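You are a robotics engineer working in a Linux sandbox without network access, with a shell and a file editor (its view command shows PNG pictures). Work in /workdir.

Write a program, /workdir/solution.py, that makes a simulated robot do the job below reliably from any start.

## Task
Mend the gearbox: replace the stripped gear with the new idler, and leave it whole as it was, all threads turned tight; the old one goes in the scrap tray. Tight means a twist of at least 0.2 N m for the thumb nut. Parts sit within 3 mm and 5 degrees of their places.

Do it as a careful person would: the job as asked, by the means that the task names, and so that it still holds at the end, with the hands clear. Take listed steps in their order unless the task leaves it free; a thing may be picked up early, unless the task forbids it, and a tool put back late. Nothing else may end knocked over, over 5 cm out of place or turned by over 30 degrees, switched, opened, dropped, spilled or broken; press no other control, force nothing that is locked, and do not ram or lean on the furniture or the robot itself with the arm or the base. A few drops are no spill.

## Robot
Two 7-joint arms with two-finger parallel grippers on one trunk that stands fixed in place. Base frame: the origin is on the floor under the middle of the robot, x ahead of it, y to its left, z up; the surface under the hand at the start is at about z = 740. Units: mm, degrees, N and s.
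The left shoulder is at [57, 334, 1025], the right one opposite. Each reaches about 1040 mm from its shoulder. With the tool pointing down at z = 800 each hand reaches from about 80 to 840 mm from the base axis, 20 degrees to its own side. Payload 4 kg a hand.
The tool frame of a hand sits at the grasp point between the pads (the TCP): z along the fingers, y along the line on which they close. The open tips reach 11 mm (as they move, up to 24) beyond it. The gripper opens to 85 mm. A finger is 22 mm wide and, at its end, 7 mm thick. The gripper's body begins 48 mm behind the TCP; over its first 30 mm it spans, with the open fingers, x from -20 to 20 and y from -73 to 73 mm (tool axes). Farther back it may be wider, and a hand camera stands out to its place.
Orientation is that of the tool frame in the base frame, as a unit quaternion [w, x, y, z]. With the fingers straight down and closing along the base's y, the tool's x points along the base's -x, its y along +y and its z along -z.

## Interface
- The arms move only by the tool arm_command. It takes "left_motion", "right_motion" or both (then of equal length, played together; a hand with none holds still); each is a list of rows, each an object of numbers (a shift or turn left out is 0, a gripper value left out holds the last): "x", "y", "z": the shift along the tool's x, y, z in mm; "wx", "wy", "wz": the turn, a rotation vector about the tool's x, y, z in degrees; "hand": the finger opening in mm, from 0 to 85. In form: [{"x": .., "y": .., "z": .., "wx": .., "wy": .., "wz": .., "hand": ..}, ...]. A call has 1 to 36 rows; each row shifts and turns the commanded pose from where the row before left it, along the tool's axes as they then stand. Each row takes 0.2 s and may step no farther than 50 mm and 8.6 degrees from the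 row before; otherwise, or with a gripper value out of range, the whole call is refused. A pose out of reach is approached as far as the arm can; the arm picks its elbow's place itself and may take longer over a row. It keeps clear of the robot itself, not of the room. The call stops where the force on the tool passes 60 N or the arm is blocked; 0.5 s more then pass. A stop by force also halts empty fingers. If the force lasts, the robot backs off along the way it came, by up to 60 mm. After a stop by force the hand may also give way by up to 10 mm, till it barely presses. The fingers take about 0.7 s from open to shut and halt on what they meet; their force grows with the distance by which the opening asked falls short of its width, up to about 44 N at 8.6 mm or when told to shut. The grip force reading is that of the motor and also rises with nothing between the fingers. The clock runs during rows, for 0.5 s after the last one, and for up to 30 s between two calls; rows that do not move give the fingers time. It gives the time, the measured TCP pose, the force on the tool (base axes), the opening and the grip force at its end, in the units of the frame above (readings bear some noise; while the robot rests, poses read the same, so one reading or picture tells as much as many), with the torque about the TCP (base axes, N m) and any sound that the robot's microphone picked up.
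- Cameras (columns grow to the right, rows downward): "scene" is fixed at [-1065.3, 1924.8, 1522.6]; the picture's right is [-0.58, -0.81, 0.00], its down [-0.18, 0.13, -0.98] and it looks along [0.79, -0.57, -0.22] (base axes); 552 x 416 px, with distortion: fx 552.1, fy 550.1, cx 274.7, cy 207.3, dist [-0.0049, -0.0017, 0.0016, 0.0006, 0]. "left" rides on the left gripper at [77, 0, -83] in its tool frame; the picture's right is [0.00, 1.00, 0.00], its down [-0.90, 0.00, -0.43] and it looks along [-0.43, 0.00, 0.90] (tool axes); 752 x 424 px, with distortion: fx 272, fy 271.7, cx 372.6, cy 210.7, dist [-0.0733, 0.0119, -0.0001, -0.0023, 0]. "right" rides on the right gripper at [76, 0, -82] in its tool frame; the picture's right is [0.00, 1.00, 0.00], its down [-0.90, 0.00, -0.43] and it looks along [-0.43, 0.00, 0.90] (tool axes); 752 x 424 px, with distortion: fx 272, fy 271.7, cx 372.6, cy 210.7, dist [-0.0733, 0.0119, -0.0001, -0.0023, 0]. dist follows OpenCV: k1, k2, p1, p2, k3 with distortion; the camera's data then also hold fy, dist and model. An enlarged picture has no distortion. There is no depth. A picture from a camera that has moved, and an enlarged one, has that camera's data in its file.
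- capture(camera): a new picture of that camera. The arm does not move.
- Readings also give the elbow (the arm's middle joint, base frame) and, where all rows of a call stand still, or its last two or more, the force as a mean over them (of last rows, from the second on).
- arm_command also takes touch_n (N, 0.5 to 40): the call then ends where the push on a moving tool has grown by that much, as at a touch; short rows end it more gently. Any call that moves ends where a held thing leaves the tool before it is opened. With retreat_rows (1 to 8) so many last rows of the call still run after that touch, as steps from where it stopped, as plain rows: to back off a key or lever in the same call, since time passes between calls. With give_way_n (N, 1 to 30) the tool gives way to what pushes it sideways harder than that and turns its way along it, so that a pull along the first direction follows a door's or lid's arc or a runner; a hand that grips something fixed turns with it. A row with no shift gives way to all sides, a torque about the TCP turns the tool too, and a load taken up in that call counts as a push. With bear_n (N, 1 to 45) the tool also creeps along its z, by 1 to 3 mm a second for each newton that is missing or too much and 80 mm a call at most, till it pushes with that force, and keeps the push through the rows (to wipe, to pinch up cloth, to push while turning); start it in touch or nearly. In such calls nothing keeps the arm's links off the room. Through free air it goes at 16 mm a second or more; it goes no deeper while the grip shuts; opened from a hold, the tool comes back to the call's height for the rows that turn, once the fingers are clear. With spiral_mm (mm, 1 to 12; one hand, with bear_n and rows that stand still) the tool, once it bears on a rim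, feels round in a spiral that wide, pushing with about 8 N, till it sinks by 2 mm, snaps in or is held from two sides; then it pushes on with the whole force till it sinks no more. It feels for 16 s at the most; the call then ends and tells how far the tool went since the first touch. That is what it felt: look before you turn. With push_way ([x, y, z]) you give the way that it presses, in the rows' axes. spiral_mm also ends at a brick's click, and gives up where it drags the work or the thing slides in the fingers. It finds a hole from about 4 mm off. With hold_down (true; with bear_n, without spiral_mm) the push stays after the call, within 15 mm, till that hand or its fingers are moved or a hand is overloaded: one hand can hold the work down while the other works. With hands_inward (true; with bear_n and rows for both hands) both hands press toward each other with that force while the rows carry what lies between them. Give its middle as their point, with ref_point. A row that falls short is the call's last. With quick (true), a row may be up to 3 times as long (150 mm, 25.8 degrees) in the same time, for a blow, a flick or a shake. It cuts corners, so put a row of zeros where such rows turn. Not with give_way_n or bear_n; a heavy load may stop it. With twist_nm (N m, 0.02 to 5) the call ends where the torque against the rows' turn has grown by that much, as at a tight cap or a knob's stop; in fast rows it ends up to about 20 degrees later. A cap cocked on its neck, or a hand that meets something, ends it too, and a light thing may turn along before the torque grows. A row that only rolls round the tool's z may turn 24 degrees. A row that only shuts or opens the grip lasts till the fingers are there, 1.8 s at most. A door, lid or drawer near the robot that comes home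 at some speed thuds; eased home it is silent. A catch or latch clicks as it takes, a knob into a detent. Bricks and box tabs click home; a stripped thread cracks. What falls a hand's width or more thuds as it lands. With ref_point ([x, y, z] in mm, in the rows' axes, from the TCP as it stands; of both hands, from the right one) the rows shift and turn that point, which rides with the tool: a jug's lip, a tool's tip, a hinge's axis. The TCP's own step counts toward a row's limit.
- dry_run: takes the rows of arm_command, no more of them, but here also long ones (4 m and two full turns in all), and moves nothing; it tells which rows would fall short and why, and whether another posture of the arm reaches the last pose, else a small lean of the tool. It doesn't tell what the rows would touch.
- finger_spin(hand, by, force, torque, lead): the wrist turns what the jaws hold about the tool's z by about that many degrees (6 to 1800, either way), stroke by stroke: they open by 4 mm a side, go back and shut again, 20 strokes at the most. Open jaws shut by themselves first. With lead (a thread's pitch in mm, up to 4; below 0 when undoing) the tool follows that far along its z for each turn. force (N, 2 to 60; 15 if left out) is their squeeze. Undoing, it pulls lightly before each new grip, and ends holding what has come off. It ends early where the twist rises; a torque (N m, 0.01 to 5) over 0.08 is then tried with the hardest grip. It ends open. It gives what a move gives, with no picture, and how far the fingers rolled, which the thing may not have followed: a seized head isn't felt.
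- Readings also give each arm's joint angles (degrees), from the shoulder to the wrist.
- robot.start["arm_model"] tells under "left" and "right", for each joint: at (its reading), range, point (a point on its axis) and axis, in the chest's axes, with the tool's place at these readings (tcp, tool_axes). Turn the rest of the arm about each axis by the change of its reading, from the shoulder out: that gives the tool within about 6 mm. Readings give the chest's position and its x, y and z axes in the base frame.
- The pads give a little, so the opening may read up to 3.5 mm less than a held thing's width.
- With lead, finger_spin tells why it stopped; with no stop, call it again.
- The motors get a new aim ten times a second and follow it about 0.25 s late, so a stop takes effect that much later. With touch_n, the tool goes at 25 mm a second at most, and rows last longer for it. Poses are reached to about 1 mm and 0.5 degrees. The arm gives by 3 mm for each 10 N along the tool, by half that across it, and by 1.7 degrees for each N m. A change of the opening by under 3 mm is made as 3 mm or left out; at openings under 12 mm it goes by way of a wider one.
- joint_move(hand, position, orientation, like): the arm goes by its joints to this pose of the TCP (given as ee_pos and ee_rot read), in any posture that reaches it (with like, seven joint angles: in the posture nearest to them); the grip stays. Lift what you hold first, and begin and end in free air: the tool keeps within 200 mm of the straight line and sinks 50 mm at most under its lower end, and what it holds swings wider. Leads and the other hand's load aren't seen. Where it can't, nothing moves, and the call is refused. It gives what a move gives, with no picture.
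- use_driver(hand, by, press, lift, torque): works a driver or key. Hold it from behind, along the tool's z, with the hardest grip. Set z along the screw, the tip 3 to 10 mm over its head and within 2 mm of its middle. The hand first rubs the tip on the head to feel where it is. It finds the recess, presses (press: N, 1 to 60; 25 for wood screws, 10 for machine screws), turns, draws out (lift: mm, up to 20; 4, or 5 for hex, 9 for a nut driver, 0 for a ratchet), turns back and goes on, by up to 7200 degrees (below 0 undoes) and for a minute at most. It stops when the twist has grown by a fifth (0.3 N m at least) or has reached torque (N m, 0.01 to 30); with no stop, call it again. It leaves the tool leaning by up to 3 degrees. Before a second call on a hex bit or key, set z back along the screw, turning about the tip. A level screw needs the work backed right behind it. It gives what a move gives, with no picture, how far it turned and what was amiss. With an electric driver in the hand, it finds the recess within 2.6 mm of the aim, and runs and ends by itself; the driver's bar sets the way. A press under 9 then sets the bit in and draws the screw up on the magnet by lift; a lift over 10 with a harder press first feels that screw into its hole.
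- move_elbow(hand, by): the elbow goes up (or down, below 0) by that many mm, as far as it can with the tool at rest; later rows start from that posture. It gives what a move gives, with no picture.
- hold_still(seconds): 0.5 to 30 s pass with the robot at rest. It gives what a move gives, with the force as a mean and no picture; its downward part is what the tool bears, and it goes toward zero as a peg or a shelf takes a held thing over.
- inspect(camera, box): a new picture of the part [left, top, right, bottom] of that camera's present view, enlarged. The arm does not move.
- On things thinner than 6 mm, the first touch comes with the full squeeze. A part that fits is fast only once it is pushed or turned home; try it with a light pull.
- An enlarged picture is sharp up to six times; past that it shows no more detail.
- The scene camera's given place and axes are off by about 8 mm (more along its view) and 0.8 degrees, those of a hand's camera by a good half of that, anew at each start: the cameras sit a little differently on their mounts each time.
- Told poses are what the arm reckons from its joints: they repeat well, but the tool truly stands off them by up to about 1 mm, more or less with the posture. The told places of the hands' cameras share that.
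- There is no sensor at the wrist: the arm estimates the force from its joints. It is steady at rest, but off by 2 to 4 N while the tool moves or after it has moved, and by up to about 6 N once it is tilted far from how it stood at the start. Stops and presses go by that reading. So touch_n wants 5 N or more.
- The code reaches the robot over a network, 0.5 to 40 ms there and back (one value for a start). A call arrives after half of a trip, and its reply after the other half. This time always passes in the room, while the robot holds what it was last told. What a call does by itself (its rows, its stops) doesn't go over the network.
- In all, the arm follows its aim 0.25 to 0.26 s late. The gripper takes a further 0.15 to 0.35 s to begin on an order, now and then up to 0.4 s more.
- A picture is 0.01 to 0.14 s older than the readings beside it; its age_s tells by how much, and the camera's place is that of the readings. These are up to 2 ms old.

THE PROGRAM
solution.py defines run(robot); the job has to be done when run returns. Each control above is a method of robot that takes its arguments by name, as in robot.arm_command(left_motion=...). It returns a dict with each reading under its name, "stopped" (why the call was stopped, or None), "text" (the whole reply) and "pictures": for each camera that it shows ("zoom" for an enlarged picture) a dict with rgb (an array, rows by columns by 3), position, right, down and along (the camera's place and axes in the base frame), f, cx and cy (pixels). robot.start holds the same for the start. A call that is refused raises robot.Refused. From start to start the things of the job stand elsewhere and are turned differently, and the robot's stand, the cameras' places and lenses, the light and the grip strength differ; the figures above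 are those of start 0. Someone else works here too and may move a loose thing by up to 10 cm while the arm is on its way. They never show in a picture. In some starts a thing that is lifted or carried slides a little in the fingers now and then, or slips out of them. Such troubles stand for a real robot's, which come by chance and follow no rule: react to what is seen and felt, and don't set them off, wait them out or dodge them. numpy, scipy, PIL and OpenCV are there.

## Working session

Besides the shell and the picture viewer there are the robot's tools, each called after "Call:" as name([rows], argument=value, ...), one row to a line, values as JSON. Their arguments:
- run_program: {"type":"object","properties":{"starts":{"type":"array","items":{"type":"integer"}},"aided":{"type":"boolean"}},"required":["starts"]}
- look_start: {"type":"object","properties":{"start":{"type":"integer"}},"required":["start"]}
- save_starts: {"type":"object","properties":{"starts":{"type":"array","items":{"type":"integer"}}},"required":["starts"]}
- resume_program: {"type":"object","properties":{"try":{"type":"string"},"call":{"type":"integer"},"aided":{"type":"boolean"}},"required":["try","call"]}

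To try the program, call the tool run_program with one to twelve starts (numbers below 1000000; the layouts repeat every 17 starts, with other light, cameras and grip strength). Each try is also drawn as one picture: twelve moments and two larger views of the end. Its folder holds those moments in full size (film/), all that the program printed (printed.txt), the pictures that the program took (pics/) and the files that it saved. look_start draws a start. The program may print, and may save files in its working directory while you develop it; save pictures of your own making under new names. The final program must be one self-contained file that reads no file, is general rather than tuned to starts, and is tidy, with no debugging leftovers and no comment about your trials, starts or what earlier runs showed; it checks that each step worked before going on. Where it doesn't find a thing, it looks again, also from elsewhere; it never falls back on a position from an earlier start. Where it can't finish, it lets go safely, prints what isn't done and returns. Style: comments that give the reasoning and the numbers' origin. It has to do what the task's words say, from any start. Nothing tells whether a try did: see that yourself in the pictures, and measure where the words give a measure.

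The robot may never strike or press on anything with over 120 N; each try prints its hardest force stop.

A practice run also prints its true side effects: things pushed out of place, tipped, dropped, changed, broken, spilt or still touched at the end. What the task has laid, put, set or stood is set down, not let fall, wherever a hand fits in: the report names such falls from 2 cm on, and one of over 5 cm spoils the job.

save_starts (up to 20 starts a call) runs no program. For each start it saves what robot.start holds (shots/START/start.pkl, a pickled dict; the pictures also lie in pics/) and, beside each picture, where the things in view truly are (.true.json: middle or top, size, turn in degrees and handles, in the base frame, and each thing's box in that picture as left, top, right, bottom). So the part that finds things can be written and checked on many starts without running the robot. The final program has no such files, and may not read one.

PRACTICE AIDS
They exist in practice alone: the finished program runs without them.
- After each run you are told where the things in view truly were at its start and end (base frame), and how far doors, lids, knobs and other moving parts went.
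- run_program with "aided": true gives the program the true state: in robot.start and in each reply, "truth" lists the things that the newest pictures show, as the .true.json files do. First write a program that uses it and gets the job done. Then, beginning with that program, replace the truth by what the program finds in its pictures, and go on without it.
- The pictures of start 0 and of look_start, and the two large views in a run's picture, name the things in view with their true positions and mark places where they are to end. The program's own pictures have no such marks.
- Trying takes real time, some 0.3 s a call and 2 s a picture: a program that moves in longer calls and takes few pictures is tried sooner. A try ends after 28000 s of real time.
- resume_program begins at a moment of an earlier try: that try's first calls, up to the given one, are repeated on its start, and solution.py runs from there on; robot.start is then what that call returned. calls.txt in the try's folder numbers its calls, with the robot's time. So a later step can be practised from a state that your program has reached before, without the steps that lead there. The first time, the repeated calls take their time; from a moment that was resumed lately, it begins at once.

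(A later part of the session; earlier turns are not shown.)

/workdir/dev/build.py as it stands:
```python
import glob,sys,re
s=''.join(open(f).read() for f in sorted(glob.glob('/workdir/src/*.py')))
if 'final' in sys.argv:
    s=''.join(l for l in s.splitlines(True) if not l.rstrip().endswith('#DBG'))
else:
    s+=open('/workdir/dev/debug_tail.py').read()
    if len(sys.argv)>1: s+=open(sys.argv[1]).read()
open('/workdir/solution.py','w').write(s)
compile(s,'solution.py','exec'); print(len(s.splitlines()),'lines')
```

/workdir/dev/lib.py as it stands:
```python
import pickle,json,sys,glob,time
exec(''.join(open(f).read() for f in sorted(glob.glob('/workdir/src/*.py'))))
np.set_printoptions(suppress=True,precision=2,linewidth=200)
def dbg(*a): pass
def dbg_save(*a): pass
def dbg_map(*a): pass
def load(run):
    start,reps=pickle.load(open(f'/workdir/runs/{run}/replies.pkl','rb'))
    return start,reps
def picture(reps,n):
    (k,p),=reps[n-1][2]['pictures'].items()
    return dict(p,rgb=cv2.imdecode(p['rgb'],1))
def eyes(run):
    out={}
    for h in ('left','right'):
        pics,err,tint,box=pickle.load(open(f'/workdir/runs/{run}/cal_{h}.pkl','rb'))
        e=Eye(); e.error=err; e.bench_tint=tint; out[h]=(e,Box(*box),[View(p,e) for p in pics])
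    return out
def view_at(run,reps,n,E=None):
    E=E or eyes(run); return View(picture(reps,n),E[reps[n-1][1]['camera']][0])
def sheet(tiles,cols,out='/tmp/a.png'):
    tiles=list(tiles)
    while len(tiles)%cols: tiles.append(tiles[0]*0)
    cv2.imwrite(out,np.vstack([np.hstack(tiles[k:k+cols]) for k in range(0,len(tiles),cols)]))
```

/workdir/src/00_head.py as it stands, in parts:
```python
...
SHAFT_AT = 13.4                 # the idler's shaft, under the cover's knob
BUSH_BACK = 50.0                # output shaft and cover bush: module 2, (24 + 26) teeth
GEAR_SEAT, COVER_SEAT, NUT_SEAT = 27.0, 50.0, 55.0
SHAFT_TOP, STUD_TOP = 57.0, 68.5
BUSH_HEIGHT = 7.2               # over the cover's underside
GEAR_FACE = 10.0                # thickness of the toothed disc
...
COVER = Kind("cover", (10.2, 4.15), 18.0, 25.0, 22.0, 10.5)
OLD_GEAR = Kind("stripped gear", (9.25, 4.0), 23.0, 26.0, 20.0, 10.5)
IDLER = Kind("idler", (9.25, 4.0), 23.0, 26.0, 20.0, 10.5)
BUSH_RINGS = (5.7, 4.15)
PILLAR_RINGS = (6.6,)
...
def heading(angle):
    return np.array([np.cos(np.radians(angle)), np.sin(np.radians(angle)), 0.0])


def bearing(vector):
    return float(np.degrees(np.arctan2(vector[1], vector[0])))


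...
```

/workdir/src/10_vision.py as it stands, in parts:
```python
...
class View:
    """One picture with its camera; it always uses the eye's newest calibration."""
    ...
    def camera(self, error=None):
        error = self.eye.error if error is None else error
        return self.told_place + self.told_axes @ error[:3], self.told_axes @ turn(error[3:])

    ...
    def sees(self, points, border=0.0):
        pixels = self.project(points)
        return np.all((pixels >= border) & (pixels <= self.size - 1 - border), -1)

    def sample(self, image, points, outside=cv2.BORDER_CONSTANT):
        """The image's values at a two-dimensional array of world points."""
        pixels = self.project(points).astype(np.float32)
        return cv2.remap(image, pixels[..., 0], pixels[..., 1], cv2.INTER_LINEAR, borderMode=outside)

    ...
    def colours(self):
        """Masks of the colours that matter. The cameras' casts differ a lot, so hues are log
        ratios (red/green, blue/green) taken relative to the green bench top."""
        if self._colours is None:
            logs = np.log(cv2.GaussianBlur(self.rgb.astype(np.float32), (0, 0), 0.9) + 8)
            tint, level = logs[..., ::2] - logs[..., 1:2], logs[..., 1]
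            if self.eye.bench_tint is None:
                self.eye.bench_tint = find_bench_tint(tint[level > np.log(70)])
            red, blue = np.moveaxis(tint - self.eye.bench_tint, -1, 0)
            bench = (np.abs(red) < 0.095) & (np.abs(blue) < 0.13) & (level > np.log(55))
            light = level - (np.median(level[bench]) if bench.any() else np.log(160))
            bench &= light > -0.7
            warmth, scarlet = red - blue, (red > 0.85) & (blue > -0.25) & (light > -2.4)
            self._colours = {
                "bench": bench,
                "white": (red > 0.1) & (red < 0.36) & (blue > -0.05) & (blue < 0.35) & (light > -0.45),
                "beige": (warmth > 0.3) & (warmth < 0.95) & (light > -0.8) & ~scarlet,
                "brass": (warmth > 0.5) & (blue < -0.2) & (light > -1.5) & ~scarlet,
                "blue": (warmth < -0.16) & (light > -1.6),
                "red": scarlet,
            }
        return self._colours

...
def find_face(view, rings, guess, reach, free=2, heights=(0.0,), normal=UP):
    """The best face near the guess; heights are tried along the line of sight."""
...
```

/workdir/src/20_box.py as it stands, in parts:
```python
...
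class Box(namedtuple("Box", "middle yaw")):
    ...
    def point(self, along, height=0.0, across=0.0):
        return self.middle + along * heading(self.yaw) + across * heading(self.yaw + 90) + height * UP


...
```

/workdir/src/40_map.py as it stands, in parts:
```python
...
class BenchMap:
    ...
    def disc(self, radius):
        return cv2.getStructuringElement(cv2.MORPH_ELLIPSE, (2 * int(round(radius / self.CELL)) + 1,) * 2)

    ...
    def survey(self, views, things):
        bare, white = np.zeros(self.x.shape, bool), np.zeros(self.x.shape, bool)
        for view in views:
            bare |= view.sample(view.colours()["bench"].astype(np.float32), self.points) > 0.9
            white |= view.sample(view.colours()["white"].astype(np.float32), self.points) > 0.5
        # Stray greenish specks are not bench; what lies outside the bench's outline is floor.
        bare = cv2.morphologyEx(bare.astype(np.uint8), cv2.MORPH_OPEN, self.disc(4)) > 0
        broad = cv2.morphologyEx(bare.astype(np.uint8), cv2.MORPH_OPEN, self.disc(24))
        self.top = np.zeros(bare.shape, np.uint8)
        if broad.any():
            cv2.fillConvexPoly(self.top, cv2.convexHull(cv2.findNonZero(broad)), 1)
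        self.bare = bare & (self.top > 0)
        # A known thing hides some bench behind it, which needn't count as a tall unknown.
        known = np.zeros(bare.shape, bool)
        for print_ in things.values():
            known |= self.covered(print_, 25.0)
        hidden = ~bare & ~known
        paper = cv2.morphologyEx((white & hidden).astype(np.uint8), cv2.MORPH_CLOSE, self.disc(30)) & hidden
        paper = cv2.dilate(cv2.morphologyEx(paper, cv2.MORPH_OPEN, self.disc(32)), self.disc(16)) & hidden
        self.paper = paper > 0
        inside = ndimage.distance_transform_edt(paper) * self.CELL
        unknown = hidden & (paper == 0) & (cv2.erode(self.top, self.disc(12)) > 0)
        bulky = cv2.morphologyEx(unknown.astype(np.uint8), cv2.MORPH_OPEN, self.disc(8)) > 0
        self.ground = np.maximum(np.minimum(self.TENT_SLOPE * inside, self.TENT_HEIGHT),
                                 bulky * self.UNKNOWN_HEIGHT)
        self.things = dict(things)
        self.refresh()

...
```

View /tmp/a.png

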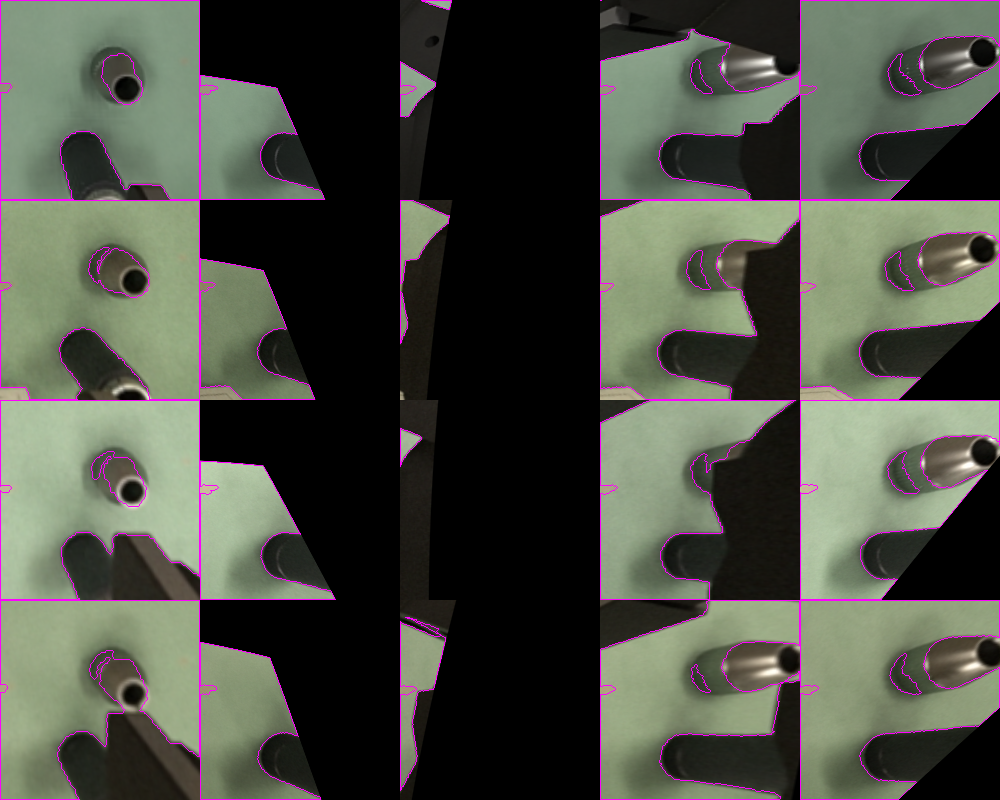

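```bash
cd /workdir && cat > dev/t_bush.py <<'EOF'
exec(open('/workdir/dev/lib.py').read())
eye=eyes('011_start0')['left'][0]
tiles=[]
for n,g,half in (('007_start0/c0z',(630,28.3,797),10),('007_start0/c2',(630,28.3,835),10),('009_start0/k0',(630,28.3,816),10),('008_start0/g3z',(630,78.3,790),12.5)):
    pic,rd=pickle.load(open('runs/'+n+'.pkl','rb')); v=View(pic,eye); g=np.array(g,float)
    a,b=np.mgrid[-half:half:300j,-half:half:300j]
    im=v.sample(v.rgb,g+a[...,None]*[1,0,0]+b[...,None]*[0,1,0])[:,:,::-1].copy()
    for k in range(-int(half),int(half)+1):
        u=int(round(149.5+k/half*149.5)); cv2.line(im,(u,146-(k%5==0)*6),(u,150),(0,0,255),1); cv2.line(im,(146-(k%5==0)*6,u),(150,u),(0,0,255),1)
    tiles.append(im)
sheet(tiles,4)
# triangulate hub and bush heights from two views
def tri(items,rings):
    A=[];B=[]
    for n,g in items:
        pic,rd=pickle.load(open('runs/'+n+'.pkl','rb')); v=View(pic,eye)
        f=find_face(v,rings,np.array(g,float),4,3); print(n,f.centre,round(f.quality,2)); c=v.camera()[0]; d=(f.centre-c)/np.linalg.norm(f.centre-c)
        M=np.eye(3)-np.outer(d,d); A.append(M); B.append(M@c)
    print('->',np.linalg.lstsq(np.vstack(A),np.hstack(B),rcond=None)[0])
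tri([('007_start0/g0z',(630,78.3,790)),('007_start0/g1z',(630,78.3,790)),('008_start0/s0',(630,78.3,790))],IDLER.rings)
E=eyes('011_start0')
for rings in ((5.7,4.15),(6.25,4.15),(6.3,4.0),(7.0,4.1)):
  q=[]
  for run in ('011_start0','011_start2','011_start8','011_start15'):
    for h,(e,box,views) in eyes(run).items():
        for v in views:
            p=box.point(SHAFT_AT-BUSH_BACK,COVER_SEAT+BUSH_HEIGHT)
            if v.sees(p,10):
                f=find_face(v,rings,p,2,3); q.append([f.quality,*(f.centre-p)])
  q=np.array(q); print(rings,np.median(q,0),np.median(q[q[:,0]>.5],0),(q[:,0]>.5).mean())
EOF
python3 dev/t_bush.py
```

```text
007_start0/g0z [629.6   77.97 791.5 ] 0.58
007_start0/g1z [630.49  78.19 789.18] 0.98
008_start0/s0 [630.47  78.4  789.47] 0.73
-> [630.5   78.17 789.59]
(5.7, 4.15) [ 0.56 -0.23  0.02  8.95] [ 0.65 -0.35  0.34 10.06] 0.7647058823529411
(6.25, 4.15) [ 0.74 -0.24 -0.38  2.53] [ 0.75 -0.25 -0.37  2.76] 0.9803921568627451
(6.3, 4.0) [ 0.83 -0.14 -0.3   4.99] [ 0.83 -0.14 -0.3   4.99] 1.0
(7.0, 4.1) [ 0.88 -0.36 -0.27 -2.05] [ 0.88 -0.36 -0.27 -2.05] 1.0
```

View /tmp/a.png

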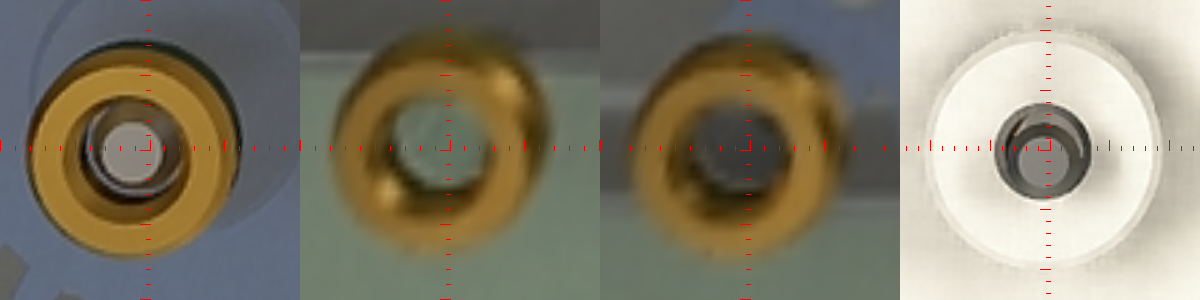

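```bash
cd /workdir && cat > dev/t_bush.py <<'EOF'
exec(open('/workdir/dev/lib.py').read())
Es=[x for run in ('011_start0','011_start2','011_start8','011_start15','011_start16') for x in eyes(run).values()]
for H in (7,8,9,10):
    q=[]
    for (e,box,views) in Es:
        for v in views:
            p=box.point(SHAFT_AT-BUSH_BACK,COVER_SEAT+H); k=box.point(SHAFT_AT,68)
            if v.sees(p,10):
                f=find_face(v,(6.2,4.15),p,2,2); g=find_face(v,COVER.rings,k,2,2)
                if f.quality>.5 and g.quality>.6:
                    d=f.centre-p-(g.centre-k); r=(p-v.camera()[0]); u=heading(bearing(r)); q.append([f.quality,d@u,d@heading(box.yaw),d@heading(box.yaw+90)])
    q=np.array(q); print(H,len(q),np.median(q,0),q.std(0))
EOF
python3 dev/t_bush.py
```

```text
7 43 [ 0.78  0.28 -0.52 -0.14] [0.17 0.52 0.34 0.21]
8 43 [ 0.79  0.05 -0.44 -0.09] [0.17 0.39 0.26 0.17]
9 42 [ 0.81 -0.39 -0.38 -0.16] [0.16 0.38 0.46 0.31]
10 43 [ 0.8  -0.58 -0.39 -0.13] [0.16 0.48 0.73 0.49]
```

```bash
cd /workdir && python3 - <<'EOF'
import re
def sub(f,a,b):
    s=open(f).read(); assert a in s,(f,a); open(f,'w').write(s.replace(a,b))
sub('src/00_head.py','BUSH_BACK = 50.0                # output shaft and cover bush: module 2, (24 + 26) teeth','BUSH_BACK = 50.4                # from there back to the output shaft and the cover\'s bush')
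sub('src/00_head.py','BUSH_HEIGHT = 7.2 ','BUSH_HEIGHT = 8.0 ')
sub('src/00_head.py','BUSH_RINGS = (5.7, 4.15)','BUSH_RINGS = (6.2, 4.15)')
sub('src/00_head.py','(9.25, 4.0), 23.0, 26.0, 20.0, 10.5)','(9.15, 4.0), 22.5, 26.0, 20.0, 10.0)')
sub('src/10_vision.py','bench &= light > -0.7','bench &= light > -0.36      # polished steel mirrors the bench, but darker')
sub('src/40_map.py','(white & hidden).astype(np.uint8), cv2.MORPH_CLOSE','(white & hidden & (self.top > 0)).astype(np.uint8), cv2.MORPH_CLOSE')
sub('src/40_map.py','''        bulky = cv2.morphologyEx(unknown.astype(np.uint8), cv2.MORPH_OPEN, self.disc(8)) > 0
''','''        bulky = cv2.morphologyEx(unknown.astype(np.uint8), cv2.MORPH_CLOSE, self.disc(8))
        bulky = cv2.morphologyEx(bulky, cv2.MORPH_OPEN, self.disc(8)) > 0
''')
EOF
python3 dev/build.py
cat > dev/log.sh <<'EOF'
#!/bin/bash
# usage: log.sh run [pattern to drop]
grep -v "pic call\|${2:-zzzz}" /workdir/runs/$1/log.txt | sed 's/array//g; s/Footprint//; s/np.float64//g; s/  */ /g' | cut -c1-${W:-170}
EOF
chmod +x dev/log.sh
```

```text
1618 lines
```

Call:
run_program(starts=[0,2,8,16])

```text
start 0: the program ran to its end; ended at 685 s after 277 calls; force stops 0; side effects: none; picture: runs/012_start0/film.png
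truly, at the start (base frame, mm): output gear middle [630.0, 28.0, 778.0], turned -90.0 degrees; idler middle [675.0, 267.0, 751.0], turned 72.0 degrees; gearbox cover middle [630.0, 65.0, 799.0], turned -90.0 degrees; thumb nut middle [630.0, 149.0, 805.0], turned -90.0 degrees; thumb nut middle [630.0, -19.0, 805.0], turned -90.0 degrees; stripped gear middle [630.0, 78.0, 778.0], turned -83.0 degrees; steer scrap top [640.0, -155.0, 744.0], turned -90.0 degrees; scrap tray middle [640.0, -155.0, 752.0], turned -90.0 degrees; drive shoe middle [570.0, 435.0, 759.0], turned -90.0 degrees; sampler barrel middle [655.0, 405.0, 780.0], turned -90.0 degrees; leaflet middle [898.0, -7.0, 873.0], turned -75.0 degrees
truly, at the end (base frame, mm): output gear middle [630.0, 28.0, 778.0], turned -90.0 degrees; idler middle [630.0, 78.0, 778.0], turned 53.0 degrees; gearbox cover middle [630.0, 64.0, 799.0], turned -90.0 degrees; thumb nut middle [630.0, 149.0, 805.0], turned 112.0 degrees; thumb nut middle [630.0, -19.0, 805.0], turned 128.0 degrees; stripped gear middle [643.0, -156.0, 755.0], turned -98.0 degrees; steer scrap top [640.0, -155.0, 744.0], turned -90.0 degrees; drive shoe middle [570.0, 435.0, 759.0], turned -90.0 degrees
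Done: the new idler is in, the gearbox is closed and tight, the stripped gear is in the tray.
time 684.6 calls 277 cpu 15

start 2: the program ran to its end; ended at 697 s after 360 calls; force stops 0; side effects: none; picture: runs/012_start2/film.png
truly, at the start (base frame, mm): output gear middle [630.0, 28.0, 778.0], turned -90.0 degrees; idler middle [545.0, 8.0, 751.0], turned -57.0 degrees; gearbox cover middle [630.0, 65.0, 799.0], turned -90.0 degrees; thumb nut middle [630.0, 149.0, 805.0], turned -90.0 degrees; thumb nut middle [630.0, -19.0, 805.0], turned -90.0 degrees; stripped gear middle [630.0, 78.0, 778.0], turned -83.0 degrees; steer scrap top [640.0, -155.0, 744.0], turned -90.0 degrees; sampler barrel middle [655.0, 405.0, 780.0], turned -90.0 degrees; drive shoe middle [570.0, 435.0, 759.0], turned -90.0 degrees; leaflet middle [796.0, 142.0, 873.0], turned -87.0 degrees; scrap tray middle [640.0, -155.0, 752.0], turned -90.0 degrees
truly, at the end (base frame, mm): output gear middle [630.0, 28.0, 778.0], turned -90.0 degrees; idler middle [630.0, 78.0, 778.0], turned -52.0 degrees; gearbox cover middle [630.0, 65.0, 799.0], turned -90.0 degrees; thumb nut middle [630.0, 149.0, 805.0], turned 92.0 degrees; thumb nut middle [630.0, -19.0, 805.0], turned -6.0 degrees; stripped gear middle [638.0, -156.0, 755.0], turned -98.0 degrees; steer scrap top [640.0, -155.0, 744.0], turned -90.0 degrees
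Done: the new idler is in, the gearbox is closed and tight, the stripped gear is in the tray.
time 697.3 calls 360 cpu 14

start 8: the program ran to its end; ended at 463 s after 228 calls; force stops 0; side effects: none; picture: runs/012_start8/film.png
truly, at the start (base frame, mm): output gear middle [578.0, 70.0, 778.0], turned -180.0 degrees; idler middle [837.0, 10.0, 751.0], turned 63.0 degrees; gearbox cover middle [615.0, 70.0, 799.0], turned -180.0 degrees; thumb nut middle [699.0, 70.0, 805.0], turned -180.0 degrees; thumb nut middle [531.0, 70.0, 805.0], turned -180.0 degrees; stripped gear middle [628.0, 70.0, 778.0], turned -172.0 degrees; steer scrap top [611.0, -28.0, 744.0], turned -167.0 degrees; leaflet middle [624.0, -259.0, 873.0], turned 178.0 degrees; scrap tray middle [611.0, -28.0, 752.0], turned -167.0 degrees
truly, at the end (base frame, mm): output gear middle [578.0, 70.0, 778.0], turned -180.0 degrees; idler middle [837.0, 10.0, 751.0], turned 63.0 degrees; gearbox cover middle [720.0, 159.0, 749.0], turned -180.0 degrees; thumb nut middle [493.0, -21.0, 749.0], turned -164.0 degrees; thumb nut middle [444.0, 76.0, 749.0], turned 147.0 degrees; stripped gear middle [504.0, -91.0, 751.0], turned 83.0 degrees; steer scrap top [611.0, -28.0, 744.0], turned -167.0 degrees
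Trying again: the stripped gear couldn't be set down in the tray.
Trying again: the stripped gear couldn't be set down in the tray.
Trying again: the stripped gear couldn't be set down in the tray.
Trying again: the stripped gear couldn't be set down in the tray.
Trying again: the stripped gear couldn't be set down in the tray.
Stopped: it went wrong too often. Not done: put the stripped gear in the scrap tray; fit the new idler; put the cover back; screw the first thumb nut tight; screw the second thumb nut tight; check the result and take the hands away.
time 463.0 calls 228 cpu 24

start 16: the program ran to its end; ended at 690 s after 277 calls; force stops 0; side effects: none; picture: runs/012_start16/film.png
truly, at the start (base frame, mm): output gear middle [680.0, -22.0, 778.0], turned -90.0 degrees; idler middle [772.0, 53.0, 751.0], turned 121.0 degrees; gearbox cover middle [680.0, 15.0, 799.0], turned -90.0 degrees; thumb nut middle [680.0, 99.0, 805.0], turned -90.0 degrees; thumb nut middle [680.0, -69.0, 805.0], turned -90.0 degrees; stripped gear middle [680.0, 28.0, 778.0], turned -83.0 degrees; steer scrap top [690.0, -205.0, 744.0], turned -90.0 degrees; scrap tray middle [690.0, -205.0, 752.0], turned -90.0 degrees; drive shoe middle [620.0, 385.0, 759.0], turned -90.0 degrees
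truly, at the end (base frame, mm): output gear middle [680.0, -22.0, 778.0], turned -90.0 degrees; idler middle [680.0, 28.0, 778.0], turned 113.0 degrees; gearbox cover middle [680.0, 14.0, 799.0], turned -90.0 degrees; thumb nut middle [680.0, 99.0, 805.0], turned 108.0 degrees; thumb nut middle [680.0, -69.0, 805.0], turned 114.0 degrees; stripped gear middle [691.0, -209.0, 755.0], turned -128.0 degrees; steer scrap top [690.0, -205.0, 744.0], turned -90.0 degrees
Done: the new idler is in, the gearbox is closed and tight, the stripped gear is in the tray.
time 690.3 calls 277 cpu 14
```

```bash
cd /workdir && dev/log.sh 012_start0 "travel\|stroke" | tail -n +12; echo; dev/log.sh 012_start8 "stroke" | awk '/stripped gear in/{f=1} f' | head -32
```

```text
 52 idler (middle=([672., 264., 750.]), yaw=0.0, half=(26.0, 26.0), height=22.5)
 52 ===== take the first thumb nut off
 66 nut rise 0.46 by size [-0.42 0.12 0.97] q 1.00
 76 nut rise 1.17 by size [-0.42 0.33 1.68] q 1.00
 149 pull 0.0
 162 pull 2.1
 176 pull 3.6
 185 set down thumb nut 1 [576. 232. 759.58] above 4.9 True
 187 ===== take the second thumb nut off
 200 nut rise 0.67 by size [ 0.14 -0.63 1.49] q 0.98
 212 nut rise 0.97 by size [ 0.23 -0.84 2.06] q 1.00
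 286 pull 0.0
 300 pull 3.8
 306 set down thumb nut 2 [732. -92. 758.93] above 3.9 True
 309 ===== take the cover off
 317 examine cover [629.5 78.2 809.93] [-0.36 0.28 1.35] q 1.00
 317 bush 0 q 0.88 dist 50.58
 322 close cover [-0.16 0.36 0.92] w 22.0 force 44.2 False
 330 set down cover [540.03 89.4 758.58] above 0.5 True
 332 ===== put the stripped gear in the scrap tray
 341 examine stripped gear [628.59 77.93 793.61] [-1.28 0.01 3.53] q 0.67
 341 teeth -7.36 clear 0.63
 342 examine stripped gear [628.64 78.06 792.84] [ 0.05 0.13 -0.77] q 0.68
 342 teeth -7.34 clear 0.63
 347 close stripped gear [ 0.26 0.07 -0.91] w 19.6 force 43.9 False
 352 tray (middle=([ 640., -156., 740.]), yaw=96, half=(55.0, 45.0), height=25.0) 0.6618782877922058
 357 set down stripped gear [ 640. -156. 767.08] above 2.4 True
 360 ===== fit the new idler
 367 examine idler [674.44 266.88 764.54] [2.44 2.88 1.47] q 0.77
 367 teeth -3.38 clear 0.80
 372 close idler [-0.52 -0.27 0.42] w 19.6 force 43.7 False
 376 grip idler [ 0.52 -0.13 -0.91] tilt 0.7 q 0.83 w 19.6
 376 teeth in hand 6.95 (expected 7.43) clear 0.49
 383 lowered idler above 0.8 off before [-0.11 -0.06] after [-0.11 -0.36] yaw off -0.1
 385 seated? idler [-0.45 -0.01 1.14] q 0.80
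 385 ===== put the cover back
 387 examine cover [539.79 89.69 758.82] [-1.19 0.32 0.24] q 1.00
 387 bush 0 q 0.99 dist 50.41
 392 close cover [ 0.67 0.32 -0.48] w 22.0 force 43.5 False
 396 grip cover [ 0.09 0.05 -0.28] tilt 0.4 q 0.97 w 22.0
 396 bush 0 q 0.82 dist 50.49
 401 lowered cover above 0.3 off before [0.16 0.04] after [ 0.86 -0.06] yaw off -0.1
 404 seated? cover [ 0.35 -0.26 0.71] q 0.90
 404 ===== screw the first thumb nut tight
 408 examine thumb nut 1 [576.12 229.39 760.46] [ 0.1 -2.1 0.88] q 1.00
 413 close thumb nut 1 [0.17 0.21 0.02] w 26.0 force 43.5 False
 420 grip thumb nut 1 [ 0.1 0.51 -0.79] tilt 0.5 q 1.00 w 26.0
 425 lowered thumb nut 1 above 1.5 off before [0.11 0.27] after [0.41 0.47] yaw off -0.1
 434 pull 0.0
 516 nut rise 0.70 by size [0.06 0.38 1.13] q 0.95
 528 nut rise 0.39 by size [-0.08 0.57 1.05] q 0.94
 539 nut rise 0.53 by size [0.19 0.62 1.29] q 0.94
 541 ===== screw the second thumb nut tight
 551 examine thumb nut 2 [732.28 -90.85 760. ] [0.17 0.61 1.07] q 0.83
 556 close thumb nut 2 [ 0.43 0.23 -0.23] w 26.0 force 44.1 False
 560 grip thumb nut 2 [ 1.3 0.16 -1.04] tilt 0.1 q 1.00 w 26.0
 564 lowered thumb nut 2 above 8.3 off before [ 0.16 -0.18] after [-0.04 0.52] yaw off -0.3
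 566 grip thumb nut 2 [-0.08 -0.06 0.28] tilt 0.3 q 1.00 w 26.0
 571 lowered thumb nut 2 above 0.7 off before [ 0.11 -0.01] after [-0.49 0.19] yaw off 0.2
 581 pull 0.0
 667 nut rise 0.42 by size [-0.78 0.42 1.26] q 1.00
 679 nut rise 0.18 by size [-0.94 0.16 1.3 ] q 0.99
 681 ===== check the result and take the hands away

 312 ===== put the stripped gear in the scrap tray
 315 travel left [628.59 70.45 848.01] yaw 0 [0. 0. 0.] top 848 stretch 643 off 1.1 
 315 examine stripped gear [627.32 70.44 793.14] [-1.27 -0.01 3.32] q 0.71
 315 teeth -7.21 clear 0.57
 316 travel left [627.32 70.44 849.14] yaw 0 [0. 0. 0.] top 848 stretch 642 off 1.4 
 316 examine stripped gear [627.26 70.52 793.08] [-0.06 0.08 -0.06] q 0.69
 316 teeth -7.25 clear 0.56
 321 close stripped gear [-0.03 -0.11 0.36] w 19.5 force 39.4 False
 325 travel left [612. -36. 815.82] yaw -15 [0. 0. 0.] top 860 stretch 674 off 0.1 
 325 tray (middle=([612., -28., 740.]), yaw=18, half=(55.0, 45.0), height=25.0) 0.5766213536262512
 327 travel left [612. -36. 815.82] yaw -15 [0. 0. 0.] top 812 stretch 674 off 0.1 
 327 tray (middle=([612., -28., 740.]), yaw=12, half=(55.0, 45.0), height=25.0) 0.5901349782943726
 328 travel left [612. -36. 815.82] yaw -15 [0. 0. 0.] top 812 stretch 674 off 1.3 
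 328 tray (middle=([612., -28., 740.]), yaw=18, half=(55.0, 45.0), height=25.0) 0.5845066905021667
 330 travel left [612. -36. 815.82] yaw -15 [0. 0. 0.] top 812 stretch 674 off 0.8 
 330 tray (middle=([608., -28., 740.]), yaw=18, half=(55.0, 45.0), height=25.0) 0.5844370126724243
 331 travel left [612. -36. 815.82] yaw -15 [0. 0. 0.] top 812 stretch 674 off 0.4 
 331 tray (middle=([612., -28., 740.]), yaw=18, half=(55.0, 45.0), height=25.0) 0.5805845856666565
 339 travel left [504. -92. 811.5] yaw 255 [0. 0. 0.] top 812 stretch 625 off 1.1 
 342 set down stripped gear [504. -92. 762.82] above 3.7 True
 350 travel left [ 330. 470. 1100.] yaw 56 [0. 0. 0.] top 799 stretch 490 off 2.1 
 354 travel right [503.9 -92.4 818.82] yaw -75 [0. 0. 0.] top 1044 stretch 518 off 1.0 
 354 examine stripped gear [503.57 -93.63 764.18] [-0.33 -1.23 1.36] q 0.69
 354 teeth -7.11 clear 0.70
 359 close stripped gear [ 0.33 -0.67 0.18] w 20.1 force 38.8 False
 363 travel right [612. -36. 815.82] yaw 15 [0. 0. 0.] top 812 stretch 638 off 0.9 
 363 tray (middle=([600., -24., 740.]), yaw=102, half=(55.0, 45.0), height=25.0) 0.5307403206825256
 365 travel right [612. -36. 815.82] yaw 15 [0. 0. 0.] top 812 stretch 638 off 0.5 
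 365 tray (middle=([600., -24., 740.]), yaw=102, half=(55.0, 45.0), height=25.0) 0.5359570980072021
 366 travel right [612. -36. 815.82] yaw 15 [0. 0. 0.] top 812 stretch 638 off 0.8 
 366 tray (middle=([600., -24., 740.]), yaw=102, half=(55.0, 45.0), height=25.0) 0.5350043177604675
 368 travel right [612. -36. 815.82] yaw 15 [0. 0. 0.] top 812 stretch 638 off 0.2 
```

```bash
cd /workdir && dev/log.sh 012_start0 "travel" | awk '/first thumb nut off/{f=1} /cover off/{f=0} f' | cut -c1-110; for s in 2 16; do echo "-- $s"; dev/log.sh 012_start$s "travel\|stroke\|tray\|=====\|bush" | tail -n +8 | cut -c1-120; done
```

```text
 52 ===== take the first thumb nut off
 66 nut rise 0.46 by size [-0.42 0.12 0.97] q 1.00
 71 stroke [629.9 148.3 825.8] yaw 267 w 25.6 [-2.2, -0.8, -0.7] -0.03 
 76 nut rise 1.17 by size [-0.42 0.33 1.68] q 1.00
 83 stroke [630. 149.3 825.3] yaw 267 w 25.6 [1.0, 1.9, -2.9] -0.06 
 94 stroke [630. 149.4 826.7] yaw 267 w 26.0 [2.0, 2.5, -2.7] -0.11 
 105 stroke [629.9 149.6 827.9] yaw 268 w 25.6 [0.7, 1.8, -2.1] 0.07 
 116 stroke [630.1 148.8 829.2] yaw 268 w 25.6 [1.4, 1.8, -3.6] -0.15 
 127 stroke [630.2 149.6 830.5] yaw 267 w 26.0 [1.4, 1.8, -3.4] 0.04 
 137 stroke [630.2 148.8 831.9] yaw 268 w 25.6 [0.3, 2.9, -0.3] -0.14 
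 148 stroke [629.9 149.2 832.8] yaw 267 w 26.0 [2.2, 1.9, -2.4] -0.05 
 149 pull 0.0
 161 stroke [629.8 149. 835.2] yaw 268 w 26.0 [1.7, 2.8, 0.2] -0.18 
 162 pull 2.1
 174 stroke [629.7 147.3 836. ] yaw 267 w 26.0 [0.9, -2.1, -0.3] -0.26 
 176 pull 3.6
 185 set down thumb nut 1 [576. 232. 759.58] above 4.9 True
 187 ===== take the second thumb nut off
 200 nut rise 0.67 by size [ 0.14 -0.63 1.49] q 0.98
 206 stroke [629.6 -19.3 825.4] yaw 9 w 26.0 [-3.1, 1.1, -1.5] 0.03 
 212 nut rise 0.97 by size [ 0.23 -0.84 2.06] q 1.00
 219 stroke [629.5 -19.5 826. ] yaw 9 w 25.6 [-2.9, -0.9, -1.3] -0.18 
 230 stroke [629.4 -19.5 827.3] yaw 10 w 25.6 [-2.8, 1.0, -1.9] -0.16 
 241 stroke [630.2 -19.3 828.7] yaw 9 w 26.0 [-0.8, -0.6, -1.3] -0.12 
 252 stroke [629.5 -19.6 829.3] yaw 9 w 25.6 [-3.5, -0.4, -0.4] -0.08 
 263 stroke [629.5 -19.4 831. ] yaw 9 w 26.0 [-2.0, -1.9, -1.4] -0.03 
 274 stroke [629.7 -19.5 832.2] yaw 9 w 26.0 [-0.8, -1.2, -0.5] -0.03 
 285 stroke [629.3 -19.6 833.3] yaw 9 w 25.6 [-1.3, -0.7, -1.2] -0.13 
 286 pull 0.0
 298 stroke [629.7 -19.6 834.5] yaw 9 w 26.0 [-1.8, -2.2, -1.1] -0.19 
 300 pull 3.8
 306 set down thumb nut 2 [732. -92. 758.93] above 3.9 True
-- 2
 64 nut rise 0.42 by size [0.1 0.84 0.62] q 0.89
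 72 nut rise 0.00 by size [-0.43 0.94 0.9 ] q 0.90
 79 nut rise 0.88 by size [-0.19 0.91 1.46] q 0.89
 166 pull 3.8
 174 set down thumb nut 1 [636. 280. 759.62] above 1.9 True
 189 nut rise 0.04 by size [0.77 0.4 1.01] q 0.97
 196 nut rise 0.68 by size [1.08 0.49 1.99] q 0.93
 272 pull 0.0
 281 pull 0.0
 291 pull 0.0
 301 pull 3.8
 308 set down thumb nut 2 [ 732. -164. 758.77] above 4.8 True
 318 examine cover [630.37 77.77 807.61] [ 0.56 0.51 -1.01] q 0.72
 324 close cover [ 0.35 -0.06 0.38] w 22.0 force 40.0 False
 331 set down cover [539.96 161.4 758.62] above -0.1 True
 342 examine stripped gear [628.48 77.81 793.01] [-1.33 0.54 2.89] q 0.58
 342 teeth -7.32 clear 0.73
 343 examine stripped gear [628.49 77.74 793.19] [-1.54 -0.48 3.07] q 0.60
 343 teeth -7.40 clear 0.66
 348 close stripped gear [-0.19 0.16 -0.39] w 19.8 force 40.0 False
 358 set down stripped gear [ 636. -156. 767.12] above 2.8 True
 368 examine idler [544.3 7.96 763.95] [ 0.3 -0.04 0.84] q 0.75
 368 teeth 3.21 clear 0.82
 372 close idler [ 0.37 0.05 -0.62] w 20.1 force 39.7 False
 376 grip idler [ 0.52 0.68 -1.06] tilt 0.3 q 0.77 w 20.1
 376 teeth in hand 7.30 (expected 7.49) clear 0.35
 380 lowered idler above 28.9 off before [0.56 0.01] after [-0.24 0.41] yaw off 0.1
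 382 grip idler [ 0.36 0.24 -0.47] tilt 0.9 q 0.81 w 20.1
 382 teeth in hand -7.11 (expected -7.24) clear 0.34
 386 lowered idler above 29.4 off before [-0.06 -0.15] after [-0.06 0.85] yaw off -0.2
 388 grip idler [-0.23 -0.7 -0.48] tilt 0.8 q 0.83 w 20.1
 388 teeth in hand -7.07 (expected -7.23) clear 0.33
 392 lowered idler above 30.0 off before [0.28 0.69] after [-0.52 -0.01] yaw off -0.1
 395 grip idler [ 0.24 0.27 -0.18] tilt 0.5 q 0.76 w 20.1
 395 teeth in hand -7.04 (expected -7.07) clear 0.34
 401 lowered idler above 0.6 off before [-0.3 0.27] after [1. 0.47] yaw off -0.1
 403 seated? idler [-0.96 0.59 0.67] q 0.81
 405 examine cover [540.32 160.72 758.27] [-0.56 0.1 -0.35] q 0.95
 410 close cover [0.57 0.38 0.08] w 22.0 force 39.2 False
 414 grip cover [0.37 0.62 0.15] tilt 0.4 q 1.00 w 22.0
 419 lowered cover above 0.5 off before [ 0.36 -0.75] after [-0.04 0.75] yaw off 0.3
 422 seated? cover [ 0.28 0.36 -0.43] q 0.68
 424 examine thumb nut 1 [635.55 280.38 760.94] [-0.85 0.18 1.32] q 0.77
 430 close thumb nut 1 [ 0.45 -0.6 0.88] w 25.8 force 39.5 False
 436 grip thumb nut 1 [0.96 0.35 0.24] tilt 0.3 q 0.97 w 25.8
 440 lowered thumb nut 1 above 0.7 off before [-0.16 -0.12] after [ 0.24 -0.42] yaw off 0.1
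 447 pull 0.0
 541 nut rise -0.16 by size [ 0.53 -0.62 0.84] q 1.00
 548 nut rise -0.37 by size [ 0.63 -0.72 0.86] q 1.00
 556 nut rise -0.01 by size [ 0.46 -0.56 0.92] q 1.00
 565 examine thumb nut 2 [ 731.44 -163.19 759.7 ] [-0.72 0.33 0.93] q 0.98
 571 close thumb nut 2 [-0.06 0.6 -0.17] w 25.8 force 39.8 False
 576 grip thumb nut 2 [ 0.03 0.54 -0.3 ] tilt 0.6 q 0.97 w 25.8
 581 lowered thumb nut 2 above 0.9 off before [0.1 0.08] after [-0.8 0.58] yaw off 0.0
 587 pull 0.0
 684 nut rise 0.11 by size [-1.2 0.19 1.27] q 0.94
 692 nut rise -0.06 by size [-1.01 0.23 0.96] q 0.95
-- 16
 64 nut rise 0.32 by size [-0.41 0.01 0.83] q 1.00
 75 nut rise 0.51 by size [-0.66 -0.13 1.33] q 1.00
 87 nut rise 0.43 by size [-0.83 -0.44 1.43] q 1.00
 99 nut rise 2.56 by size [-0.05 -0.26 2.62] q 1.00
 151 pull 0.0
 166 pull 3.2
 176 set down thumb nut 1 [684. 184. 759.26] above 1.5 True
 193 nut rise 0.28 by size [-0.29 -0.76 1.06] q 0.99
 205 nut rise 0.70 by size [-0.33 -0.83 1.55] q 1.00
 292 pull 3.7
 298 set down thumb nut 2 [ 600. -152. 760.83] above 2.0 True
 308 examine cover [679.68 28.11 809.79] [ 0.01 -0.2 1.53] q 1.00
 314 close cover [0.19 0.14 0.64] w 22.0 force 51.6 False
 322 set down cover [588.06 41.4 758.26] above 0.4 True
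 332 examine stripped gear [678.35 27.35 793.35] [-1.32 -0.96 3.58] q 0.73
 332 teeth 7.48 clear 0.66
 333 examine stripped gear [678.23 27.7 793.32] [-0.12 0.34 -0.02] q 0.72
 333 teeth 7.45 clear 0.69
 338 close stripped gear [-0.15 -0.54 0.23] w 20.0 force 51.8 False
 348 set down stripped gear [ 688. -208. 766.76] above 3.5 True
 359 examine idler [771.51 53.51 763.49] [3.51 1.51 0.72] q 0.72
 359 teeth 1.15 clear 0.77
 364 close idler [0.07 0.15 0.39] w 19.6 force 51.8 False
 371 set down idler [768. 124. 762.76] above 0.1 True
 375 examine idler [766.95 123.96 763.46] [-1.95 0.49 0.69] q 0.73
 375 teeth 0.95 clear 0.79
 380 close idler [-0.3 -0.18 -0.38] w 19.6 force 51.4 False
 384 grip idler [ 0.22 0.2 -1.4 ] tilt 0.7 q 0.86 w 19.6
 384 teeth in hand 7.34 (expected 7.34) clear 0.47
 390 lowered idler above 0.8 off before [0.57 0.25] after [-0.13 0.25] yaw off 0.3
 392 seated? idler [-0.49 -0.08 0.89] q 0.79
 394 examine cover [588.25 40.89 758.27] [-0.82 0.36 0. ] q 1.00
 399 close cover [ 0.05 -0.79 0.24] w 22.0 force 51.6 False
 403 grip cover [ 0.6 0.32 -0.18] tilt 0.6 q 1.00 w 22.0
 408 lowered cover above 0.5 off before [ 0.36 -0.69] after [ 0.26 -0.19] yaw off 0.0
 410 seated? cover [ 0.25 -0.39 0.45] q 1.00
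 414 examine thumb nut 1 [683.17 182.98 760.33] [-0.25 -0.23 1.06] q 0.98
 419 close thumb nut 1 [-0.44 -0.07 -0.66] w 26.0 force 52.1 False
 426 grip thumb nut 1 [ 0.56 -0.04 -1.29] tilt 0.4 q 0.99 w 26.0
 430 lowered thumb nut 1 above 1.3 off before [ 0.67 -0.55] after [-0.23 0.25] yaw off 0.1
 440 pull 0.0
 528 nut rise 0.35 by size [-0.17 0.28 0.66] q 0.90
 540 nut rise 0.62 by size [0.05 0.25 0.94] q 0.90
 551 examine thumb nut 2 [ 600.49 -150.54 761.24] [-0.37 0.54 0.41] q 1.00
 557 close thumb nut 2 [-0.04 -0.17 -0.03] w 25.6 force 51.5 False
 561 grip thumb nut 2 [ 0.07 -0.01 -0.27] tilt 0.5 q 1.00 w 25.6
 565 lowered thumb nut 2 above 0.9 off before [-0.1 -0.04] after [-1. 0.36] yaw off -0.3
 575 pull 0.0
 660 nut rise 0.34 by size [-0.48 0.19 0.83] q 1.00
 673 nut rise -0.03 by size [-0.94 0.37 0.98] q 0.99
 685 nut rise 0.17 by size [-0.85 0.32 1.09] q 0.99
```

```bash
cd /workdir && cat > dev/t_rise.py <<'EOF'
exec(open('/workdir/dev/lib.py').read())
run='012_start16'; start,reps=load(run); E=eyes(run)
tiles=[]
for n,(name,kw,r) in enumerate(reps,1):
    if 60<r['time']<112:
        h='left'
        print(n,name,r['time'],r[h+'_ee_pos'],r[h+'_elbow'],r[h+'_joint angles'][:7],r[h+'_wrist_force'],r[h+'_grip_width'], len(kw.get('left_motion',[])))
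        if name=='inspect':
            p=picture(reps,n); print('     cam',p['position'],p['along'],p['age_s']); tiles.append(cv2.resize(p['rgb'][:,:,::-1],None,fx=.6,fy=.6,interpolation=cv2.INTER_AREA))
sheet(tiles,2)
EOF
python3 dev/t_rise.py
```

```text
Traceback (most recent call last):
  File "/workdir/dev/t_rise.py", line 5, in <module>
    if 60<r['time']<112:
          ~^^^^^^^^
KeyError: 'time'
```

View /tmp/a.png

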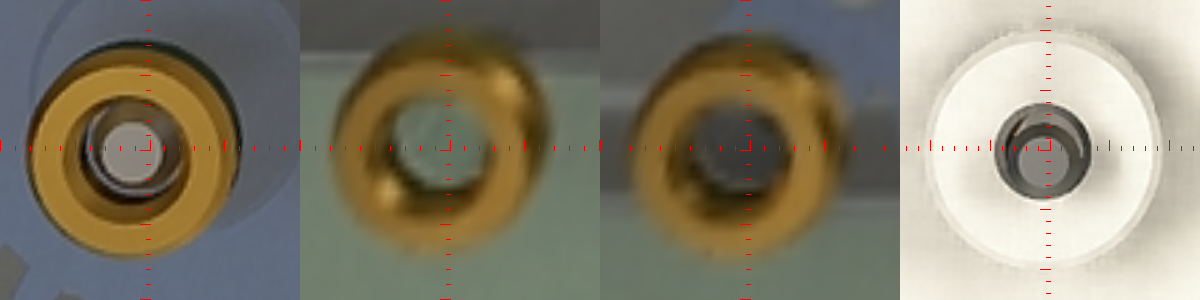

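```bash
cd /workdir && cat > dev/t_rise.py <<'EOF'
exec(open('/workdir/dev/lib.py').read())
run='012_start16'; start,reps=load(run); E=eyes(run)
t=0
for n,(name,kw,r) in enumerate(reps,1):
    t=r.get('time',t)
    if 60<t<112:
        h='left'
        if name=='inspect':
            p=picture(reps,n); print('     cam',p['position'],p['along'],p['age_s'],[k for k in r if k!='pictures'][:5])
        else: print(n,t,r[h+'_ee_pos'],r[h+'_elbow'],r[h+'_joint angles'][:7],r[h+'_wrist_force'],r[h+'_grip_width'], len(kw.get('left_motion',[])))
EOF
python3 dev/t_rise.py
```

```text
32 60.4 [679.9, 98.7, 845.3] [422.2, 260.9, 1229.1] [11.8, 61.4, -25.7, 46.5, 22.9, 76.0, 152.0] [1.2, 2.0, 0.1] 40.0 2
33 62.8 [679.8, 99.0, 824.6] [425.0, 259.8, 1223.1] [11.8, 62.3, -25.3, 48.4, 23.6, 73.2, 151.6] [-1.0, -1.1, -0.2] 40.0 9
34 63.7 [680.3, 99.2, 823.1] [426.1, 261.0, 1220.8] [11.6, 62.6, -25.5, 47.9, 23.3, 73.4, 152.0] [-1.1, -1.1, -1.9] 40.0 2
     cam [604.5 102.5 906.9] [ 0.43 -0.03 -0.9 ] 0.097 ['stopped', 'text', '3.54 times; it has an f, cx and cy of its own']
36 65.1 [680.3, 99.1, 823.2] [426.1, 261.0, 1220.8] [11.6, 62.6, -25.5, 47.9, 23.3, 73.4, 152.0] [-0.6, -1.4, -1.6] 25.6 1
37 69.8 [680.0, 98.9, 824.1] [368.9, 87.0, 1176.0] [39.4, 68.2, 60.4, 50.6, -54.7, 83.2, -77.5] [1.8, -1.6, 0.0] 25.6 11
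38 75.1 [680.8, 98.6, 824.5] [452.2, 312.1, 1177.0] [3.9, 69.6, -55.7, 47.3, 51.3, 81.1, 141.1] [0.0, -0.4, 0.4] 34.4 12
     cam [604.9 102.5 907.8] [ 0.43 -0.03 -0.9 ] 0.106 ['stopped', 'text', '3.54 times; it has an f, cx and cy of its own']
40 76.1 [679.6, 99.0, 824.2] [451.0, 311.0, 1179.2] [3.9, 69.3, -55.4, 48.1, 51.5, 80.8, 140.5] [-0.4, 0.2, 0.4] 34.4 2
41 77.3 [679.7, 98.6, 824.4] [451.0, 311.0, 1179.2] [3.9, 69.3, -55.5, 48.1, 51.5, 80.8, 141.0] [-0.6, 0.0, 0.5] 25.6 1
42 81.9 [680.0, 99.1, 825.3] [370.9, 103.8, 1196.1] [37.1, 65.4, 50.2, 50.1, -45.0, 79.6, -81.3] [0.5, 0.1, -3.5] 25.6 11
43 87.0 [679.5, 99.4, 825.8] [457.1, 320.0, 1163.1] [2.7, 71.5, -63.2, 48.0, 58.8, 83.9, 138.9] [1.6, -0.1, -1.4] 34.4 13
     cam [603.  103.  908.6] [ 0.43 -0.02 -0.9 ] 0.099 ['stopped', 'text', '3.54 times; it has an f, cx and cy of its own']
45 88.0 [680.1, 98.8, 824.3] [457.9, 319.9, 1162.1] [2.8, 71.8, -63.0, 47.4, 58.3, 83.9, 138.7] [0.5, 0.9, 0.3] 34.4 2
46 89.2 [680.1, 98.7, 824.5] [457.9, 319.9, 1162.1] [2.7, 71.8, -63.1, 47.5, 58.2, 83.8, 138.7] [-0.2, 1.0, 0.5] 25.6 1
47 93.7 [679.9, 98.7, 825.3] [370.1, 94.0, 1184.0] [38.5, 67.1, 56.8, 50.3, -51.3, 82.1, -78.9] [-1.0, 1.1, -0.6] 25.6 11
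48 99.0 [680.2, 98.9, 825.5] [452.1, 311.0, 1176.1] [4.0, 69.6, -55.9, 47.1, 51.4, 81.6, 141.2] [0.6, -0.9, -0.7] 34.4 12
     cam [604.8 102.4 908.7] [ 0.43 -0.02 -0.9 ] 0.095 ['stopped', 'text', '3.54 times; it has an f, cx and cy of its own']
50 100.0 [680.1, 98.8, 826.3] [452.2, 310.9, 1177.1] [4.0, 69.5, -55.8, 47.2, 51.3, 81.6, 141.2] [0.8, 0.5, -0.7] 34.4 2
51 101.1 [680.1, 98.6, 826.3] [452.2, 310.9, 1177.1] [4.0, 69.5, -55.8, 47.1, 51.3, 81.6, 141.2] [0.6, 0.0, -0.7] 26.0 1
52 105.8 [679.8, 98.6, 827.2] [371.0, 100.9, 1193.1] [37.5, 65.7, 52.4, 50.2, -47.2, 80.5, -80.4] [2.1, 1.2, -1.3] 26.0 11
53 111.1 [680.4, 98.9, 827.8] [454.9, 316.9, 1169.0] [3.1, 70.7, -60.4, 47.3, 55.6, 83.1, 140.1] [-1.1, 0.6, -1.2] 34.4 12
```

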